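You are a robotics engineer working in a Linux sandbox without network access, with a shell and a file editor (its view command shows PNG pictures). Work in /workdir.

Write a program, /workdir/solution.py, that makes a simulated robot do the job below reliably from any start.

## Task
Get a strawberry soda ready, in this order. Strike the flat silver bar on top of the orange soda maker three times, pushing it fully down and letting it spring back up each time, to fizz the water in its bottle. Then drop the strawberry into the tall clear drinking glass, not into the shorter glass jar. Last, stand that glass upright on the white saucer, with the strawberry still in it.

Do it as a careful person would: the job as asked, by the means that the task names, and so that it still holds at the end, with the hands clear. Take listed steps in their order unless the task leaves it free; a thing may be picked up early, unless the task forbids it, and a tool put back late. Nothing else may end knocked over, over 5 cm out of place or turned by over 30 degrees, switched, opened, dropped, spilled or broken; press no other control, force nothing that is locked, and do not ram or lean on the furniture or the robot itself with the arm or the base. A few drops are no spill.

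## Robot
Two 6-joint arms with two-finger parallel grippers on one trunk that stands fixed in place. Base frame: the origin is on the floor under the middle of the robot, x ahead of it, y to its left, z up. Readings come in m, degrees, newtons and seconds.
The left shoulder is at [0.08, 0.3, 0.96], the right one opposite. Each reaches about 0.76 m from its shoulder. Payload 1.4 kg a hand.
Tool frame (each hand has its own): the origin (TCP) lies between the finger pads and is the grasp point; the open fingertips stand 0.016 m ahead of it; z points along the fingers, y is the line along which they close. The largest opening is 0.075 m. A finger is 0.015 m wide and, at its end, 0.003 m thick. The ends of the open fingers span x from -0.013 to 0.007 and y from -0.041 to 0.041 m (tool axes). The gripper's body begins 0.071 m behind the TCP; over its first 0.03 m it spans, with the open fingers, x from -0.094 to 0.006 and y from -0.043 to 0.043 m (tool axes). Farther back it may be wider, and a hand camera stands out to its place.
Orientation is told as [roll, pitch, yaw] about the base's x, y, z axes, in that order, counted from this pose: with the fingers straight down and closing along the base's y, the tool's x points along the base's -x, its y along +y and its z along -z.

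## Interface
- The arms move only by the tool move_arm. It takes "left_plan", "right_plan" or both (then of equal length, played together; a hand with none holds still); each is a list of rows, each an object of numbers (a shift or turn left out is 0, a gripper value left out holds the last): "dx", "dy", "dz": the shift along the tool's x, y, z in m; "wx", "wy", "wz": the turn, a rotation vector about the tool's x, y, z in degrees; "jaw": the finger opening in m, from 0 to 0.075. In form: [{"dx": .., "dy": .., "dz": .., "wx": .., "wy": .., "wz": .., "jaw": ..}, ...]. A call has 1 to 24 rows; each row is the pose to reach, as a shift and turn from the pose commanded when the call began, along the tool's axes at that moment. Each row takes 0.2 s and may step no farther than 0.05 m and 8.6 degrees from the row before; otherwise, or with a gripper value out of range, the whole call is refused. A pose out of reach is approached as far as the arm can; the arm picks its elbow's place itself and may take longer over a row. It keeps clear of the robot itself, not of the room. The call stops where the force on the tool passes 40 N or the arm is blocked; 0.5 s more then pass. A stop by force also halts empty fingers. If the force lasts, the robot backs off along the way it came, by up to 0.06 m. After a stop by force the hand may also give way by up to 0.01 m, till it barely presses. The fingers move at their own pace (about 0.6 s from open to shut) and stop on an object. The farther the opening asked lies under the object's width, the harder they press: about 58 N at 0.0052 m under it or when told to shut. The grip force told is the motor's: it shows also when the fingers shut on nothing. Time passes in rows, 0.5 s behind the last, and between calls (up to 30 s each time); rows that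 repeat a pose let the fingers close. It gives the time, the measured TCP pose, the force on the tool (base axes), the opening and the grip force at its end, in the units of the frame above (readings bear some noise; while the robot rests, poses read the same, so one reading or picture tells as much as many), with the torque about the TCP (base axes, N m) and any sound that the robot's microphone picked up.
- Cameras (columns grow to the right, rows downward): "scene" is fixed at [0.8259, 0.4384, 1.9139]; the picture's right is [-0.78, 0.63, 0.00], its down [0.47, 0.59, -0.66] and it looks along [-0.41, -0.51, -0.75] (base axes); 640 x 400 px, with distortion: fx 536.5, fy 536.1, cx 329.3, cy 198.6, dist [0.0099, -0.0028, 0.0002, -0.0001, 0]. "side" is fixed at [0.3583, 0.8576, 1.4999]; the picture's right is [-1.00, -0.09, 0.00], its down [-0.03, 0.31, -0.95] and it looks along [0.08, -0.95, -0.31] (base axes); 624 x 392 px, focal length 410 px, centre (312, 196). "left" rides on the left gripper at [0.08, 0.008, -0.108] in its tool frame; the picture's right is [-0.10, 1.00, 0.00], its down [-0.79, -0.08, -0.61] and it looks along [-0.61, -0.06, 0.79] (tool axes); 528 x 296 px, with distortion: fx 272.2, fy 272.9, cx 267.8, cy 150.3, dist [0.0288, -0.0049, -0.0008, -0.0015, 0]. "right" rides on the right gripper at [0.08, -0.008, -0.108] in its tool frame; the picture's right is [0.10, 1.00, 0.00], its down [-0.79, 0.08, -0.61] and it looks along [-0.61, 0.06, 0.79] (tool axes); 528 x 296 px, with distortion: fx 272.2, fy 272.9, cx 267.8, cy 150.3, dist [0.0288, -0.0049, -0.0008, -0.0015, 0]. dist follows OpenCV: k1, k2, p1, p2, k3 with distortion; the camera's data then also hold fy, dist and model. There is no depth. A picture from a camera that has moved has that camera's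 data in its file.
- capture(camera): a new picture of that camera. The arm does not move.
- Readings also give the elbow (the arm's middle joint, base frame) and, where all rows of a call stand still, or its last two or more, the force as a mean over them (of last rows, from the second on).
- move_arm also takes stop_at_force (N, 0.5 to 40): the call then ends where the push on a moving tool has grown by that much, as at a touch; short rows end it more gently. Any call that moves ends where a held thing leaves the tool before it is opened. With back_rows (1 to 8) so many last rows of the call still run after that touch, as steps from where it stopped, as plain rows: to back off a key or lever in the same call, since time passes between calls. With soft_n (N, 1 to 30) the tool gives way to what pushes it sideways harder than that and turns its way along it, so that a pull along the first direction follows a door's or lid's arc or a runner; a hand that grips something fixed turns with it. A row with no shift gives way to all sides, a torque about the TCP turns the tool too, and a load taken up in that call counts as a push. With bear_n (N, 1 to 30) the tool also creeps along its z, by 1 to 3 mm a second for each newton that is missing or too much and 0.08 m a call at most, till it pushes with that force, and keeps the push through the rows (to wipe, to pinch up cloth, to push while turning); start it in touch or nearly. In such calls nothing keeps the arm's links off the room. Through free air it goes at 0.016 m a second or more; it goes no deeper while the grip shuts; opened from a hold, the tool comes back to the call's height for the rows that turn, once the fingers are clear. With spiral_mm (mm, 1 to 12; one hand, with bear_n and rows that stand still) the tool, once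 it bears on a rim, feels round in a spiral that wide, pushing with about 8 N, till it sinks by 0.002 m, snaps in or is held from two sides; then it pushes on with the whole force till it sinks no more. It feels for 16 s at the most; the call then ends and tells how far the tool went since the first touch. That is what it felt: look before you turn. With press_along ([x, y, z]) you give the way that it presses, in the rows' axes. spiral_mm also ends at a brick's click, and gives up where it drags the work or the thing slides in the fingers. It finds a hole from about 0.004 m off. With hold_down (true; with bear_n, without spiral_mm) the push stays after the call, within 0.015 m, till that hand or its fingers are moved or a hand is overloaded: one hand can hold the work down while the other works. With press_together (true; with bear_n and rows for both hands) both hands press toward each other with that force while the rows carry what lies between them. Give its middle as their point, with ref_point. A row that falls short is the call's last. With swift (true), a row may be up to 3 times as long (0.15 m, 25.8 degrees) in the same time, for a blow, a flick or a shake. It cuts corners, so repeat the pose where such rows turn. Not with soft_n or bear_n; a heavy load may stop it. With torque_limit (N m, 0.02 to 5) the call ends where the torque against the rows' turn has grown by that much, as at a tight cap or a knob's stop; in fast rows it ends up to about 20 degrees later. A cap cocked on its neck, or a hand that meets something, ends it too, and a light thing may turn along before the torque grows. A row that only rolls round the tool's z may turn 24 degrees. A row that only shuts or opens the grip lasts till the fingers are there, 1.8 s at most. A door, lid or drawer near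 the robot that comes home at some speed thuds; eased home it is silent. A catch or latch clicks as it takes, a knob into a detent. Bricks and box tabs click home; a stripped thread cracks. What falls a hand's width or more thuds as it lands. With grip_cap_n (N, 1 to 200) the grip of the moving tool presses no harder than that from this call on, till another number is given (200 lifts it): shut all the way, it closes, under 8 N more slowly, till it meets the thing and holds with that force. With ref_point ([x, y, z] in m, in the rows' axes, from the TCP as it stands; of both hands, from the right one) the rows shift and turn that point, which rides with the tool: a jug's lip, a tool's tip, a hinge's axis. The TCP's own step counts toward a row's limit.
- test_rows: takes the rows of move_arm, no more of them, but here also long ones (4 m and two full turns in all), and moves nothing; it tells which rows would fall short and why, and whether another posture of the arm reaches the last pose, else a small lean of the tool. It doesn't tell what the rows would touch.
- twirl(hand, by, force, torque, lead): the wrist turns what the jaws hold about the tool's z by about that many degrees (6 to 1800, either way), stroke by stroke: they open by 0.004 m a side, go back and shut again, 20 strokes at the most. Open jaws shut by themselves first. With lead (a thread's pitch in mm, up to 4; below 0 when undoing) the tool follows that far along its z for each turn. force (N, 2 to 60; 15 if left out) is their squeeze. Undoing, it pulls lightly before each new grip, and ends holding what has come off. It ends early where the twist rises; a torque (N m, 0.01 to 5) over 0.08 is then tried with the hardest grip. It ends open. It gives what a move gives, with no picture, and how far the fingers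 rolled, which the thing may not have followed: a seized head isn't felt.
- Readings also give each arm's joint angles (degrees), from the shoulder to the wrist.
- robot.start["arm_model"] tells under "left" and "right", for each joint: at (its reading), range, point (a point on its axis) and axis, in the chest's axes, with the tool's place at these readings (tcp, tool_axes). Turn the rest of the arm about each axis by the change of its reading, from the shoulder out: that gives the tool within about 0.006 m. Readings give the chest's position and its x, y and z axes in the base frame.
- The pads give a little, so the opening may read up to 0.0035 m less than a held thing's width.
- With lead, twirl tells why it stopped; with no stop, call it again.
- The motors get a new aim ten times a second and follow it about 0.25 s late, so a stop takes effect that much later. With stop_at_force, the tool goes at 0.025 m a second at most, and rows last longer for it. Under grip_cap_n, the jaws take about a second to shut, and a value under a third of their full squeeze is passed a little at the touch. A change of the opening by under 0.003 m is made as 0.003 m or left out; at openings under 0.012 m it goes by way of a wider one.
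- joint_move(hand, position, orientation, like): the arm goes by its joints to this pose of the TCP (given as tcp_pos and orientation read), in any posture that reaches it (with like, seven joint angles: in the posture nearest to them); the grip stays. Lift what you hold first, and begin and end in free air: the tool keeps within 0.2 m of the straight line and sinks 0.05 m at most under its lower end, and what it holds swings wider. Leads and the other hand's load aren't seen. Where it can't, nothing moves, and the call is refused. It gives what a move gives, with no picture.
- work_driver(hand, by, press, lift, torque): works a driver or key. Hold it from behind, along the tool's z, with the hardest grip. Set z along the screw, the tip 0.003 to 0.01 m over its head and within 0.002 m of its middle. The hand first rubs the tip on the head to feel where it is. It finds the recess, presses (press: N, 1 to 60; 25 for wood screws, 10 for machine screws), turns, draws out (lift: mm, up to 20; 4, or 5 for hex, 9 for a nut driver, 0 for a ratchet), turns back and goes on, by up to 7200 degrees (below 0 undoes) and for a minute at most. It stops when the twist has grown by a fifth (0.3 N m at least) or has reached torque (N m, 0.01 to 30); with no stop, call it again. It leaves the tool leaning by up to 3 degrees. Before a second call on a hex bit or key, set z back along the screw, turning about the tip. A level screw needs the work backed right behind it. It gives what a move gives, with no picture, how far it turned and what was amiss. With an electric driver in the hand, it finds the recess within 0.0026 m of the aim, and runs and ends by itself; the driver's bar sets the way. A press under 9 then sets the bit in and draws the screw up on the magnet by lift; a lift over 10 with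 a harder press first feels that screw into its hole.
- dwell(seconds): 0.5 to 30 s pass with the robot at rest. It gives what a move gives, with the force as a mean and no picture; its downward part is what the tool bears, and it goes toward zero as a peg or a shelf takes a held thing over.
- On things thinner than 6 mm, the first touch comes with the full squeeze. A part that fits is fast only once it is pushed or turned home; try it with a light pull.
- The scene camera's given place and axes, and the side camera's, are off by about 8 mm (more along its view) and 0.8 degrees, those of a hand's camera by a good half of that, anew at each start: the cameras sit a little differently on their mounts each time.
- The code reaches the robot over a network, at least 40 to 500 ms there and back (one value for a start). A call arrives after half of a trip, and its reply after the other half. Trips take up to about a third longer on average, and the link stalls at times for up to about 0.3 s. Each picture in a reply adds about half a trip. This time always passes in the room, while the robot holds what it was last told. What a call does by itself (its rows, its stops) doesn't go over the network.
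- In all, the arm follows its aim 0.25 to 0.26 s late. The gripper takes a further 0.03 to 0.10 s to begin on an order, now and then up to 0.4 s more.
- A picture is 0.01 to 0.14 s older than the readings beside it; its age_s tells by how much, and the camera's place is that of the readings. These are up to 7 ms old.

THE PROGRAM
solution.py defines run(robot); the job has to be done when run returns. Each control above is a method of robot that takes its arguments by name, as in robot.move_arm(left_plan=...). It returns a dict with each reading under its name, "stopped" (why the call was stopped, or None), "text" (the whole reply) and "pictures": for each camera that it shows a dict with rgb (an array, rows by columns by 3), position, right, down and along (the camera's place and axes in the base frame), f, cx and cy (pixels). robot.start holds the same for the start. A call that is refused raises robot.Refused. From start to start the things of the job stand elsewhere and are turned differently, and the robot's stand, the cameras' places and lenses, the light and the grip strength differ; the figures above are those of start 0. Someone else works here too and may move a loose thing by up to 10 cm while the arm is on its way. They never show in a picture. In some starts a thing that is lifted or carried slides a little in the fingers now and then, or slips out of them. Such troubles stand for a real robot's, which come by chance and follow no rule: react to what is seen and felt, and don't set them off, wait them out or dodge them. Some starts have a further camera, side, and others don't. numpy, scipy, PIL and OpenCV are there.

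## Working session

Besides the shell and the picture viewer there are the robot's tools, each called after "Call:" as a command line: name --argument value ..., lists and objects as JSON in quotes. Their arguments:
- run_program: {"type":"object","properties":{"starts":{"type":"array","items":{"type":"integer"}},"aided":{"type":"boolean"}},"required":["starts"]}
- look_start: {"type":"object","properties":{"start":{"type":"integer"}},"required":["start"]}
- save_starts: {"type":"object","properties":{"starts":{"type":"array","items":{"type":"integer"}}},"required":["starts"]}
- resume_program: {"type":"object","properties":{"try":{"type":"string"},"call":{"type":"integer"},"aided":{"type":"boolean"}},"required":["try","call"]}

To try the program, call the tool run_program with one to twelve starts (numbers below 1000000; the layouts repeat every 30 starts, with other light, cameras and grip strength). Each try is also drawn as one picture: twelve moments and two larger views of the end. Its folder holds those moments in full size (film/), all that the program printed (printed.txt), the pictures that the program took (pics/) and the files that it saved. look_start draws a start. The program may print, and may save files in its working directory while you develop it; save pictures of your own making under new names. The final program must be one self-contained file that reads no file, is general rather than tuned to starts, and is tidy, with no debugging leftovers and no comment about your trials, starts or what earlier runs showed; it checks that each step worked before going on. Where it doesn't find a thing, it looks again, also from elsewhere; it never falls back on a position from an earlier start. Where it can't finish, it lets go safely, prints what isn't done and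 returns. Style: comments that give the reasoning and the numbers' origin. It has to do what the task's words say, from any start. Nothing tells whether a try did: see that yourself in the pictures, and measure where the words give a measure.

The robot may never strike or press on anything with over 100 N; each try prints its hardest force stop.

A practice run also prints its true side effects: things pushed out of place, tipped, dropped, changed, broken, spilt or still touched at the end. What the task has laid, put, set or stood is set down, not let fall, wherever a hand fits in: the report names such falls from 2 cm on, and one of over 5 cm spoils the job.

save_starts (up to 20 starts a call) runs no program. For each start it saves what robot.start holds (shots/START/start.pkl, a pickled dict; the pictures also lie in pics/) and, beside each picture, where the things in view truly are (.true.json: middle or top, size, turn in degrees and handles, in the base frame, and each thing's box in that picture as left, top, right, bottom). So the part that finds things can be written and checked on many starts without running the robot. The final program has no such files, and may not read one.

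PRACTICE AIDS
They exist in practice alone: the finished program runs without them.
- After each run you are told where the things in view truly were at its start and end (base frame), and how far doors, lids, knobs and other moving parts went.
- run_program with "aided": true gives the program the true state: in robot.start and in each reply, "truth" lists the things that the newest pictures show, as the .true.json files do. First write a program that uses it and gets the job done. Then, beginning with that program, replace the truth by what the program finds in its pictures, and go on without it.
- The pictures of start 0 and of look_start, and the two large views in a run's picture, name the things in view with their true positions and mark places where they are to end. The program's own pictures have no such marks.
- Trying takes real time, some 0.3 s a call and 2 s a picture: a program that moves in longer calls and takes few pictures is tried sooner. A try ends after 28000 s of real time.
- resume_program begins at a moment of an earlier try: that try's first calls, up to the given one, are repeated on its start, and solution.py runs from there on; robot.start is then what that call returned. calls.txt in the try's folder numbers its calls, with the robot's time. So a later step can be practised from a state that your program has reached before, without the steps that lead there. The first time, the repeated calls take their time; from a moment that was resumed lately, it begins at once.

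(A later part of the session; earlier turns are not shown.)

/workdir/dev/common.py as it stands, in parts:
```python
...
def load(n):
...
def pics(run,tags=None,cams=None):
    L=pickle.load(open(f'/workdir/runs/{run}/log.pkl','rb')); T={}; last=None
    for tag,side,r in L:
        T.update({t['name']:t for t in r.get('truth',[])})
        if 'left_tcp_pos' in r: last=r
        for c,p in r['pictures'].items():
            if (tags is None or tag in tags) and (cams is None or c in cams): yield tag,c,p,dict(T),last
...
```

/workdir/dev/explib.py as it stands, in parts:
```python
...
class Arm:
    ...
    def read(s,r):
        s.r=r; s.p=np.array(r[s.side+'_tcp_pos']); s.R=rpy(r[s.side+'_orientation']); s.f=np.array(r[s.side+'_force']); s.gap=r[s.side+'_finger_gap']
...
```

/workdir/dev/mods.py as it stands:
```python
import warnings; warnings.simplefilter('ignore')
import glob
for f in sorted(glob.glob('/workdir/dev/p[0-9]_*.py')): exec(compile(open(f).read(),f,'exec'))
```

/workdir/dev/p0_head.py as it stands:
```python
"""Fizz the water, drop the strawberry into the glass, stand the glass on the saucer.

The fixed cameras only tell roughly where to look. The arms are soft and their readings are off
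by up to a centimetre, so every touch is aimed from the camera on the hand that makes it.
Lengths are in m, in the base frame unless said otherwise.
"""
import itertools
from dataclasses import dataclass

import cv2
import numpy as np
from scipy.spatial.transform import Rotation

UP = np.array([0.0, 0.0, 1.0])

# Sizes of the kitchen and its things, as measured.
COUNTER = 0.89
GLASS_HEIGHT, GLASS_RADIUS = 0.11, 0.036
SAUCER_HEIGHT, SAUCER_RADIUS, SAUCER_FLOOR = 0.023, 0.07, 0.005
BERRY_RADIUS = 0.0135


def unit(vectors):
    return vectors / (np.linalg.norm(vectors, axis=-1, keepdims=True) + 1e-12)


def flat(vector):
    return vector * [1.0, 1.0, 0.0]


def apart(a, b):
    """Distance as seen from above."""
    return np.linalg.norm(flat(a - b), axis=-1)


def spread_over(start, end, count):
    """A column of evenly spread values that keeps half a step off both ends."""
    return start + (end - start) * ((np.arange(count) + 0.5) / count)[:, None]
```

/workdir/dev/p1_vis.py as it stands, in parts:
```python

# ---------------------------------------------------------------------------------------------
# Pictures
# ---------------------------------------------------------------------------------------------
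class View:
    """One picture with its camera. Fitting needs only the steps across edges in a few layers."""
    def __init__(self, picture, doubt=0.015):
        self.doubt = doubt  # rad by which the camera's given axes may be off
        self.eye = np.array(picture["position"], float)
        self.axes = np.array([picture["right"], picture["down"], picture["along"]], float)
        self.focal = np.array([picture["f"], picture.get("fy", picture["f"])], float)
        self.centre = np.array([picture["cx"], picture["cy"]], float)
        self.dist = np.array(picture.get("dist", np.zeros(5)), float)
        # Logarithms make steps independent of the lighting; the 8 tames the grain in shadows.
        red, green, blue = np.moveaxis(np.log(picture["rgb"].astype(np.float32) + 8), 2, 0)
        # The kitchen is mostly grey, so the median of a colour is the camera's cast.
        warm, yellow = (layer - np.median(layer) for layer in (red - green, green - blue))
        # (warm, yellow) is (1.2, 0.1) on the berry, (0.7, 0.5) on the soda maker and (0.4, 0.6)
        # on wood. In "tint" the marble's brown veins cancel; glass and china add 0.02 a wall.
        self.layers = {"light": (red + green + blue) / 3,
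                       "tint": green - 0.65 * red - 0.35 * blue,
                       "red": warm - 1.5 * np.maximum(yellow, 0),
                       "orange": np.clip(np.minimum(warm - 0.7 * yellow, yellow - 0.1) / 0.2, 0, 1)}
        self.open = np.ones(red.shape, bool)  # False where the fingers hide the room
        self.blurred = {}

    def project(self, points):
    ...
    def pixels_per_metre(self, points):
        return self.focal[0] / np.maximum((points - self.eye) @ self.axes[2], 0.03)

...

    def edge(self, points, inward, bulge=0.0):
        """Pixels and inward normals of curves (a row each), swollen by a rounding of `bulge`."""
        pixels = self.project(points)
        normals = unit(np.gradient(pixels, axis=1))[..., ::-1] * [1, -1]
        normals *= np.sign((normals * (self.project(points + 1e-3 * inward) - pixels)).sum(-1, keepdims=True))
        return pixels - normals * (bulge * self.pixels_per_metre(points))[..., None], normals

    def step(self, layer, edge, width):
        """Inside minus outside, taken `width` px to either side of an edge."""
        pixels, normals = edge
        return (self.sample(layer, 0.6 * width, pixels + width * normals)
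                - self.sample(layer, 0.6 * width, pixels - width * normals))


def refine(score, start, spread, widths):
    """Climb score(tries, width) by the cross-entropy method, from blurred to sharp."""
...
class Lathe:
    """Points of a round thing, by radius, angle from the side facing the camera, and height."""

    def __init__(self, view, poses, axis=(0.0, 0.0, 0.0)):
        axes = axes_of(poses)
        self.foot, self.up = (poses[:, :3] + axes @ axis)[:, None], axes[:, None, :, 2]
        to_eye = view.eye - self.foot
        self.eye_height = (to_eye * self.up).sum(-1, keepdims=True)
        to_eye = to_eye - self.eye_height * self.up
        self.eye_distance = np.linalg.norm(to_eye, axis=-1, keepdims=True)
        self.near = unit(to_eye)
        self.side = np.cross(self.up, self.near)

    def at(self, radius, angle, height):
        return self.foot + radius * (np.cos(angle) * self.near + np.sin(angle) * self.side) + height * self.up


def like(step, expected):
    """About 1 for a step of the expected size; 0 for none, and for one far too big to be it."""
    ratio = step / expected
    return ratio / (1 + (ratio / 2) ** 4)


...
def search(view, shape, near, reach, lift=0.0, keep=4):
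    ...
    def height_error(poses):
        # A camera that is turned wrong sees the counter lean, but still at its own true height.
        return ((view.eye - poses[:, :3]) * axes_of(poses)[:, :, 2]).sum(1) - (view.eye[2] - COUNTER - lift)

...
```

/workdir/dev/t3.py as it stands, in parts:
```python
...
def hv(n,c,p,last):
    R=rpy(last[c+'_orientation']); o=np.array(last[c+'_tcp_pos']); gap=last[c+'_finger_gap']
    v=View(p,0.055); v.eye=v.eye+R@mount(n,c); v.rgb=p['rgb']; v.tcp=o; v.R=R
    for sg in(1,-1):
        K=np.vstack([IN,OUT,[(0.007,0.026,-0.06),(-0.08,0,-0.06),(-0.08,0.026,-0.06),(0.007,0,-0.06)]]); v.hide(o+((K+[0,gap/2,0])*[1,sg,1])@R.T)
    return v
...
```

```bash
cd /workdir/dev; python3 - <<'E'
s=open('p1_vis.py').read()
a=s.index("# ---------------------------------------------------------------------------------------------\n# Finding things")
open('p1_vis.py','w').write(s[:a].rstrip()+"\n")
E
cat > p2_find.py <<'E'


# ---------------------------------------------------------------------------------------------
# Finding things. A pose is (x, y, z of the foot, lean toward x, lean toward y[, turn]).
# ---------------------------------------------------------------------------------------------

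@dataclass
class Sighting:
    place: np.ndarray   # the point under the thing's middle, on what it stands on
    axes: np.ndarray    # columns: the thing's own x, y and up
    score: float        # how well the picture bears it out: 0 not at all, about 0.8 at best
    share: float = 1.0  # the part of its outline that is in view

    def point(self, own):
        return self.place + self.axes @ own


def axes_of(poses):
    up = unit(np.c_[poses[:, 3:5], np.ones(len(poses))])
    turn = poses[:, 5] if poses.shape[1] > 5 else np.zeros(len(poses))
    side = unit(np.cross(up, np.c_[np.cos(turn), np.sin(turn), np.zeros(len(poses))]))
    return np.stack([np.cross(side, up), side, up], -1)


def height_error(view, poses, lift):
    """A camera that is turned wrong sees the counter lean, but still at its own true height."""
    return ((view.eye - poses[:, :3]) * axes_of(poses)[:, :, 2]).sum(1) - (view.eye[2] - COUNTER - lift)


def oddness(view, poses, lift=0.0):
    """Squared standard scores of poses, for things upright at `lift` over the counter."""
    return (height_error(view, poses, lift) / 0.012) ** 2 + (poses[:, 3:5] ** 2).sum(1) / view.doubt ** 2


class Lathe:
    """Points of a round thing, by radius, angle from the side facing the camera, and height."""

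    def __init__(self, view, poses):
        self.foot, self.up = poses[:, None, :3], axes_of(poses)[:, None, :, 2]
        to_eye = view.eye - self.foot
        self.eye_height = (to_eye * self.up).sum(-1, keepdims=True)
        to_eye = to_eye - self.eye_height * self.up
        self.eye_distance = np.linalg.norm(to_eye, axis=-1, keepdims=True)
        self.near = unit(to_eye)
        self.side = np.cross(self.up, self.near)

    def at(self, radius, angle, height):
        return self.foot + radius * (np.cos(angle) * self.near + np.sin(angle) * self.side) + height * self.up


def like(step, expected):
    """About 1 for a step of the expected size; 0 for none, and for one far too big to be it."""
    ratio = step / expected
    return ratio / (1 + (ratio / 2) ** 4)


def glass_evidence(view, poses, width, height=GLASS_HEIGHT):
    """What shows is the glass's hollow: 0.033 in radius at the rim, 0.027 at its floor."""
    def radius(level):
        return 0.027 + 0.006 * (level - GLASS_FLOOR) / (height - GLASS_FLOOR)

    glass = Lathe(view, poses)
    graze = np.arccos(np.clip(radius(glass.eye_height) / glass.eye_distance, -0.99, 0.99))
    levels = spread_over(GLASS_FLOOR, height, 12)
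    steps = []
    for hand in (1, -1):
        edge = view.edge(glass.at(radius(levels), hand * graze, levels), -hand * glass.side)
        steps.append(like(view.step("tint", edge, width), 0.03))
    near = spread_over(-0.85, 0.85, 12) * graze
    far = np.pi + spread_over(-0.85, 0.85, 12) * (np.pi - graze)
    # Across the floor's edge and either half of the rim, one more wall lies toward the other end.
    for angles, level, other in ((near, GLASS_FLOOR, height), (near, height, GLASS_FLOOR),
                                 (far, height, GLASS_FLOOR)):
        arc = glass.at(radius(level), angles, level)
        edge = view.edge(arc, glass.at(radius(other), angles, other) - arc)
        steps.append(like(view.step("tint", edge, width), 0.02))
    return np.hstack(steps)


def jar_evidence(view, poses, width):
    return glass_evidence(view, poses, width, JAR_HEIGHT)


def saucer_evidence(view, poses, width):
    """The rim is a little greener than the counter, and brighter (all that is left in glare)."""
    saucer = Lathe(view, poses)
    rim = saucer.at(SAUCER_RADIUS, spread_over(-np.pi, np.pi, 48), SAUCER_HEIGHT)
    edge = view.edge(rim, saucer.at(0, 0, SAUCER_HEIGHT) - rim)
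    return (like(view.step("tint", edge, width), 0.02) + np.tanh(view.step("light", edge, width) / 0.15)) / 2


def search(view, evidence, near, reach, lift=0.0, keep=3):
    """The best few fits of a round thing within `reach` of `near`, best first."""
    def score(poses, width):
        return np.nan_to_num(evidence(view, poses, width)).mean(1) - 0.008 * oddness(view, poses, lift)

    def widths(place):
        # From 8 mm, which draws in a rough guess, to 2 mm; but never finer than colours are sharp.
        sizes = np.array([0.008, 0.005, 0.003, 0.002]) * view.pixels_per_metre(place)
        return np.round(np.maximum(sizes, [3, 2.5, 2, 1.5]), 1)

    noise = np.random.default_rng(0)
    count = int(np.clip(4e5 * reach ** 2, 3000, 40000))
    angle, distance = noise.uniform(0, 2 * np.pi, count), reach * np.sqrt(noise.uniform(0, 1, count))
    poses = np.c_[near[0] + distance * np.cos(angle), near[1] + distance * np.sin(angle), np.zeros(count),
                  noise.normal(0, 0.6 * view.doubt, (count, 2))]
    poses[:, 2] = height_error(view, poses, lift) + noise.normal(0, 0.006, count)
    poses = poses[in_working_area(poses[:, :3])][:30000]
    if len(poses) == 0:
        return []
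    rough = score(poses, widths(near)[0])
    found = []
    for _ in range(keep):
        start = poses[np.argmax(rough)]
        rough[apart(poses[:, :3], start[:3]) < 0.02] = -np.inf
        steps = widths(start[:3])
        pose = refine(score, start, [0.008] * 3 + [0.6 * view.doubt] * 2, steps)[None]
        found.append(Sighting(pose[0, :3], axes_of(pose)[0], score(pose, steps[2])[0],
                              np.isfinite(evidence(view, pose, steps[3])).mean()))
    return sorted(found, key=lambda sighting: -sighting.score)


def find_saucers(view, near, reach):
    return search(view, saucer_evidence, near, reach)


def find_glasses(view, near, reach):
    """The jar is the same glass but shorter: whatever it explains better is passed over."""
    return [glass for glass in search(view, glass_evidence, near, reach)
            if all(jar.score < glass.score for jar in search(view, jar_evidence, glass.place, 0.04, keep=1))]


# The berry's side, as (radius, height over its centre) when it stands on its leaves.
BERRY_PROFILE = np.array([(0.007, -0.0145), (0.0135, -0.0075), (0.011, 0.0045), (0.0025, 0.0155)])


def berry_extent(cosines):
    """How far the berry reaches from its centre in directions at these cosines to its axis."""
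    cosines = np.clip(cosines, -1, 1)[..., None]
    return (BERRY_PROFILE[:, 0] * np.sqrt(1 - cosines ** 2) + BERRY_PROFILE[:, 1] * cosines).max(-1)


def fit_berry(view, outline):
    """Place the berry so that it touches all planes that touch the outline, however it lies."""
    rays = view.rays(outline)
    middle = unit(rays.mean(0))
    across = unit(np.cross(middle, view.axes[0]))
    angles = spread_over(0, 2 * np.pi, 24)
    ways = np.cos(angles) * across + np.sin(angles) * np.cross(middle, across)
    slopes = (rays @ ways.T) / (rays @ middle)[:, None]
    # Where the outline runs along a finger or the picture's edge, it isn't the berry's own.
    free = cv2.erode(view.open.astype(np.uint8), np.ones((5, 5), np.uint8), borderValue=0)
    columns, rows = outline[slopes.argmax(0)].T
    own = free[rows, columns] > 0
    if own.sum() < 10:
        return None
    normals = unit(ways - slopes.max(0)[:, None] * middle)[own]
    distance = BERRY_RADIUS / np.mean(slopes.max(0))
    # The outline is good to about a pixel as a whole. The counter's height is the second gauge of
    # distance, good to 8 mm and to what the camera's doubtful tilt makes of the way there.
    edge_doubt = (distance / view.focal[0] + 0.0002) * np.sqrt(len(normals)) / 2
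    counter_doubt = 0.008 + view.doubt * distance * np.linalg.norm(flat(middle))
    lies = np.vstack([UP, unit(np.random.default_rng(0).standard_normal((150, 3)))])
    depths = berry_extent(-lies[:, 2])
    system = np.vstack([normals / edge_doubt, UP / counter_doubt])
    wanted = np.vstack([-berry_extent(normals @ lies.T) / edge_doubt,
                        (COUNTER + depths - view.eye[2]) / counter_doubt])
    centres = np.linalg.lstsq(system, wanted, rcond=None)[0]
    misfits = ((system @ centres - wanted) ** 2).sum(0)
    misfits[1:] += 0.15  # it stands unless the outline says otherwise
    best = np.argmin(misfits)
    return Sighting(view.eye + centres[:, best] - depths[best] * UP, np.eye(3),
                    0.8 * np.exp(-misfits[best] / 20), own.mean())


def find_berries(view, near, reach):
    red = cv2.GaussianBlur(view.layers["red"], (0, 0), 0.7)
    found = []
    outlines, _ = cv2.findContours(((red > 0.25) & view.open).astype(np.uint8),
                                   cv2.RETR_EXTERNAL, cv2.CHAIN_APPROX_NONE)
    for outline in outlines:
        left, top, width, height = cv2.boundingRect(outline)
        if cv2.contourArea(outline) >= 12 and red[top:top + height, left:left + width].max() > 0.55:
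            found.append(fit_berry(view, outline[:, 0]))
    return sorted((berry for berry in found if berry and apart(berry.place, near) < reach),
                  key=lambda berry: -berry.score)


def block(low, high, rounding=0.0):
    """Points that span a box with rounded edges."""
    low, high = np.array(low), np.array(high)
    corner = (high - low) / 2 - rounding + rounding * unit(np.array(list(itertools.product((0, 1), repeat=3)))[1:])
    return np.vstack([(low + high) / 2 + corner * signs for signs in itertools.product((-1, 1), repeat=3)])


def pillar(x, *rings):
    """Points that span an upright round part, from its rings' (radius, height)."""
    angles = spread_over(0, 2 * np.pi, 20)
    return np.vstack([np.c_[x + radius * np.cos(angles), radius * np.sin(angles), np.full(20, height)]
                      for radius, height in rings])


# The soda maker (x runs from its middle to its back), fitted to its outline in pictures. Each part
# has 1 if it is orange, and hides those before it: plate, column, bottle, head, bar.
MAKER_PARTS = [(block((-0.12, -0.065, 0.0), (0.12, 0.065, 0.02), 0.008), 1),
               (pillar(0.066, (0.048, 0.02), (0.048, 0.329)), 1),
               (pillar(-0.05, (0.04, 0.025), (0.04, 0.135), (0.019, 0.27)), 0),
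               (block((-0.087, -0.037, 0.27), (0.05, 0.037, 0.329), 0.015), 1),
               (block((-0.1, -0.018, 0.352), (0.065, 0.018, 0.362)), 0)]
BAR_END = np.array([-0.09, 0.0, 0.362])  # on top of the bar, 0.01 from its free end


def fit_maker(view, start, spread):
    """Draw the soda maker over the picture, and move it till it covers the orange."""
    orange = cv2.dilate(view.layers["orange"], np.ones((3, 3), np.uint8))  # its edges shine white
    gain = ((np.round(2 * orange) - 1) * view.open).astype(np.float32)

    def tally(poses):
        """For each pose: how many pixels in view it covers, and orange less other ones of these."""
        axes = axes_of(poses).transpose(0, 2, 1)
        corners = [np.round(16 * view.project(poses[:, None, :3] + points @ axes)).astype(np.int32)
                   for points, _ in MAKER_PARTS]
        for k in range(len(poses)):
            drawn = np.zeros(gain.shape, np.uint8)
            for pixels, (_, colour) in zip(corners, MAKER_PARTS):
                cv2.fillConvexPoly(drawn, cv2.convexHull(pixels[k]), colour, cv2.LINE_8, 4)
            drawn &= view.open
            area = cv2.countNonZero(drawn)
            yield area, cv2.mean(gain, drawn)[0] * area

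    size = max(next(tally(start[None]))[0], 500)

    def score(poses, _):
        covered = np.array([value for _, value in tally(poses)]) / size
        return covered - 0.003 * (oddness(view, poses) + (poses[:, 5] / 0.3) ** 2)

    pose = refine(score, start, [spread, spread, 0.015, 0.5 * view.doubt, 0.5 * view.doubt, 4 * spread], [0] * 4)
    area, value = next(tally(pose[None]))
    return Sighting(pose[:3], axes_of(pose[None])[0], value / max(area, 500))


def find_makers(view, near, reach):
    """Start from the biggest patch of orange over that part of the counter."""
    _, _, stats, middles = cv2.connectedComponentsWithStats(
        ((view.layers["orange"] > 0.5) & view.open).astype(np.uint8))
    for k in 1 + np.argsort(-stats[1:, cv2.CC_STAT_AREA]):
        ray = view.rays(middles[k])[0]
        # Most of the orange is the column, whose middle is 0.17 up.
        column = view.eye + ray * (COUNTER + 0.17 - view.eye[2]) / min(ray[2], -1e-3)
        if stats[k, cv2.CC_STAT_AREA] > 300 and apart(column, near) < reach + 0.2:
            return [fit_maker(view, np.array([column[0] - 0.03, column[1], COUNTER, 0, 0, 0]), 0.05)]
    return []
E
python3 - <<'E'
s=open('/workdir/dev/p0_head.py').read()
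s=s.replace("GLASS_HEIGHT, GLASS_RADIUS = 0.11, 0.036\n","GLASS_HEIGHT, GLASS_RADIUS, GLASS_FLOOR = 0.11, 0.036, 0.008\nJAR_HEIGHT = 0.085\n")
s=s.replace("BERRY_RADIUS = 0.0135\n","""BERRY_RADIUS = 0.0135

# Where each arm's upright first axis meets the height of its shoulder.
BASES = {"left": np.array([0.06, 0.3, 0.96]), "right": np.array([0.06, -0.3, 0.96])}
""")
s+='''

def in_working_area(places):
    """Ahead of the robot's stand, and no farther than a slanted hand reaches at the counter."""
    return (places[..., 0] > 0.25) & (np.minimum(*(apart(places, base) for base in BASES.values())) < 0.69)
'''
open('/workdir/dev/p0_head.py','w').write(s)
s=open('/workdir/dev/p1_vis.py').read()
s=s.replace('''    def edge(self, points, inward, bulge=0.0):
        """Pixels and inward normals of curves (a row each), swollen by a rounding of `bulge`."""''','''    def edge(self, points, inward):
        """Pixels and inward normals of curves (a row each), given the way inward in the room."""''')
s=s.replace("        return pixels - normals * (bulge * self.pixels_per_metre(points))[..., None], normals\n","        return pixels, normals\n")
s=s.replace("        self.dist = np","        self.rgb = picture['rgb']  #DEV\n        self.dist = np")
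open('/workdir/dev/p1_vis.py','w').write(s)
E
cat > t2.py <<'E'
from mods import *
from common import load,save,grid,label
import time,sys
from multiprocessing import Pool
def one(n):
    cv2.setNumThreads(1)
    s,t=load(n); out=[]
    for cam in('scene','side'):
        v=View(s['pictures'][cam]); o=f'{n:2d} {cam:5s}'
        for fn,k,off in((find_glasses,'water glass',0),(find_saucers,'saucer',0),(find_berries,'strawberry',0),(find_makers,'soda maker lever',-0.014)):
            if k not in t: o+=' | ?'; continue
            F=fn(v,np.array([0.5,0.05,0.89]),0.6); c=np.array(t[k]['centre'])-[off,0,0]
            good=[f for f in F if apart(f.place,c)<0.07]; other=[f for f in F if apart(f.place,c)>=0.07]
            o+=' | '+(f'd{apart(good[0].place,c)*1000:3.0f} s{good[0].score:.2f}' if good else 'none      ')+(f' o{other[0].score:.2f}({other[0].place[0]:.2f},{other[0].place[1]-t["soda maker lever"]["centre"][1]:+.2f})' if other else '')
        out.append(o)
    return '\n'.join(out)
if __name__=='__main__':
    with Pool(2) as P: print('\n'.join(P.map(one,range(int(sys.argv[1]),int(sys.argv[2])))))
E
export OMP_NUM_THREADS=1 OPENBLAS_NUM_THREADS=1; time python3 t2.py 0 20
cat > t4.py <<'E'
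from t3 import hv
from mods import *
from common import pics
for n in(1,2,3,8,13,17):
    o=[]
    for tag,c,p,T,last in pics(f'007_start{n}',None,('left','right')):
        if tag=='start': continue
        v=hv(n,c,p,last); b=np.array(T['strawberry']['centre']); F=find_berries(v,b,0.5)
        for f in F:
            d=np.linalg.norm(b-v.eye); o.append(f'{tag[:6]} d{d:.2f} dd{(np.linalg.norm(f.place+0.0155*UP-v.eye)-d)*1000:+.0f} s{f.score:.2f}')
    print(n,' | '.join(o))
E
python3 t4.py
```

```text
 0 scene | d 30 s0.54 | d 20 s0.68 o0.39(0.29,+0.06) | d 30 s0.80 o0.00(0.04,+0.21) | d 13 s0.97
 0 side  | d 13 s0.69 | none       o0.44(0.65,-0.40) | d 15 s0.78 o0.00(0.43,+0.42) | d 13 s0.30
 1 scene | d 28 s0.62 | d 20 s0.69 o0.42(0.59,-0.72) | d 27 s0.79 | d 24 s0.94
 1 side  | d 17 s0.83 | d 25 s0.67 | d 24 s0.79 o0.00(0.60,+0.07) | d 39 s0.36
 2 scene | d 18 s0.71 | d  9 s0.69 o0.46(0.70,+0.14) | d 16 s0.79 o0.00(0.35,+0.28) | d 11 s0.81
 2 side  | none       | none       o0.63(0.69,+0.47) | d  6 s0.79 o0.00(0.64,+0.22) | none       o0.84(0.95,+0.93)
 3 scene | d  2 s0.51 o0.55(0.73,-0.01) | d  7 s0.81 o0.37(0.54,-0.62) | d  6 s0.80 o0.00(0.23,+0.26) | d  5 s0.98
 3 side  | d  2 s0.77 | none       o0.67(0.52,+0.07) | d  2 s0.79 o0.61(0.76,+0.00) | d 20 s0.30
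 4 scene | d 11 s0.55 o0.45(0.53,+0.40) | d 28 s0.87 | d 13 s0.79 o0.00(0.57,+0.34) | d  9 s0.87
 4 side  | d 45 s0.55 | d 45 s0.87 | d 10 s0.79 o0.63(0.74,+0.02) | d 11 s0.11
 5 scene | d 15 s0.66 | d 16 s0.74 o0.40(0.65,-0.37) | d 13 s0.79 o0.00(0.07,+0.29) | d 11 s0.82
 5 side  | d 32 s0.72 | d 26 s0.75 | d 27 s0.78 | none       o0.57(0.84,+0.08)
 6 scene | d 16 s0.74 | d 29 s0.86 o0.55(0.53,-0.59) | d 22 s0.79 | d 27 s0.85
 6 side  | none       o0.56(0.77,-0.80) | d 20 s0.81 | d  3 s0.79 | d 36 s0.87
 7 scene | d 19 s0.70 | d 24 s0.64 o0.46(0.72,+0.13) | d 21 s0.79 o0.00(0.50,+0.04) | d 33 s0.90
 7 side  | d 19 s0.81 | d 50 s0.65 o0.50(0.76,+0.07) | d 16 s0.79 | d 49 s0.05
 8 scene | d 26 s0.58 | d 21 s0.86 | d 31 s0.79 o0.00(0.58,+0.43) | d 20 s0.98
 8 side  | d  4 s0.79 | d 10 s0.91 o0.66(0.54,-0.59) | d  6 s0.80 o0.00(0.27,+0.42) | d 24 s0.30
 9 scene | d  8 s0.66 | d 40 s0.62 | d  6 s0.79 | d 17 s0.98
 9 side  | d  1 s0.84 o0.75(0.72,+0.40) | d 39 s0.57 | d  3 s0.79 o0.00(0.49,-0.19) | none       o0.63(1.25,+1.75)
10 scene | d  8 s0.59 | d 10 s0.79 o0.50(0.27,-0.53) | d  9 s0.79 o0.00(0.27,+0.29) | d 12 s0.98
10 side  | d  3 s0.78 | d 43 s0.73 | d  8 s0.79 o0.00(0.44,+0.25) | d  2 s0.42
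11 scene | none       o0.59(0.65,+0.50) | d 15 s0.75 | d  7 s0.79 | d 19 s0.98
11 side  | none       | d 60 s0.82 | d  5 s0.76 o0.53(0.76,+0.02) | none       o0.43(1.11,+0.87)
12 scene | d  9 s0.77 | d 19 s0.79 o0.53(0.57,-0.80) | d 13 s0.79 o0.00(0.31,+0.16) | d  8 s0.85
12 side  | d  8 s0.79 | d 52 s0.72 | d  9 s0.79 o0.55(0.73,-0.02) | d 11 s0.40
13 scene | d 18 s0.65 o0.48(0.57,+0.50) | d 47 s0.92 | d 23 s0.79 | d 20 s0.88
13 side  | none       | d 26 s0.85 | d 15 s0.79 | none       o0.34(1.08,+0.43)
14 scene | d 16 s0.63 | d 34 s0.71 o0.43(0.64,+0.11) | d 13 s0.79 o0.00(0.48,+0.66) | d 15 s0.98
14 side  | none       o0.77(0.90,+0.50) | d 34 s0.57 o0.50(0.60,+0.61) | d 31 s0.78 | none       o0.12(0.79,+0.11)
15 scene | d  9 s0.58 | d  6 s0.60 o0.45(0.69,+0.41) | d 17 s0.80 o0.00(0.65,-0.34) | d 15 s0.98
15 side  | d  7 s0.83 | d 47 s0.58 o0.40(0.69,+0.49) | d 22 s0.72 o0.01(0.64,-0.16) | none       o0.39(0.91,+0.46)
16 scene | d 16 s0.68 | d  7 s0.54 o0.54(0.70,+0.12) | d  6 s0.79 o0.00(0.32,+0.09) | d  7 s0.96
16 side  | none       | d 28 s0.69 | d  7 s0.79 o0.00(0.56,+0.18) | d 25 s0.33
17 scene | d 13 s0.48 o0.37(0.72,+0.21) | d 17 s0.72 | d  4 s0.77 o0.52(0.71,-0.04) | d 18 s0.93
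17 side  | none       | d 26 s0.86 o0.51(0.49,-0.52) | d  8 s0.79 | d 26 s0.04
18 scene | d 32 s0.73 | d 41 s0.71 o0.46(0.72,+0.10) | d 35 s0.80 | d 38 s0.76
18 side  | d  9 s0.68 | d  7 s0.61 | d  3 s0.72 o0.00(0.50,+0.19) | none       o0.67(1.40,+1.41)
19 scene | none       o0.50(0.64,+0.53) | d 26 s0.83 o0.52(0.67,+0.51) | d 16 s0.79 | d 18 s0.83
19 side  | d 11 s0.63 | d 39 s0.58 o0.52(0.68,+0.10) | d  7 s0.79 o0.00(0.55,+0.48) | d 35 s0.05
1 survey d0.37 dd+10 s0.78 | survey d0.50 dd+31 s0.79 | strawb d0.27 dd+0 s0.78 | h2 d0.14 dd+0 s0.77 | h3 d0.11 dd-3 s0.74
2 survey d0.45 dd-11 s0.78 | survey d0.43 dd-2 s0.79 | strawb d0.29 dd-1 s0.79
3 survey d0.38 dd+4 s0.79 | survey d0.53 dd+35 s0.79 | strawb d0.29 dd+0 s0.79 | h3 d0.09 dd+7 s0.78 | c1 d0.24 dd-1 s0.78
8 survey d0.43 dd+1 s0.79 | survey d0.48 dd+8 s0.79 | strawb d0.29 dd+5 s0.78 | strawb d0.29 dd+168 s0.21 | water  d0.20 dd+112 s0.09 | over d0.14 dd+163 s0.20 | h1 d0.18 dd+129 s0.13 | h2 d0.11 dd+291 s0.35 | h3 d0.07 dd+356 s0.40
13 survey d0.33 dd-2 s0.79 | survey d0.46 dd+1 s0.79 | saucer d0.31 dd+9 s0.78 | strawb d0.29 dd-5 s0.78 | over d0.19 dd+132 s0.08 | c1 d0.26 dd+0 s0.76
17 survey d0.34 dd+4 s0.79 | survey d0.58 dd+68 s0.66 | strawb d0.29 dd+1 s0.79 | water  d0.30 dd+6 s0.79 | h2 d0.22 dd-2 s0.75 | h3 d0.19 dd-4 s0.73
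real	0m40.557s
user	1m10.732s
sys	0m2.945s
```

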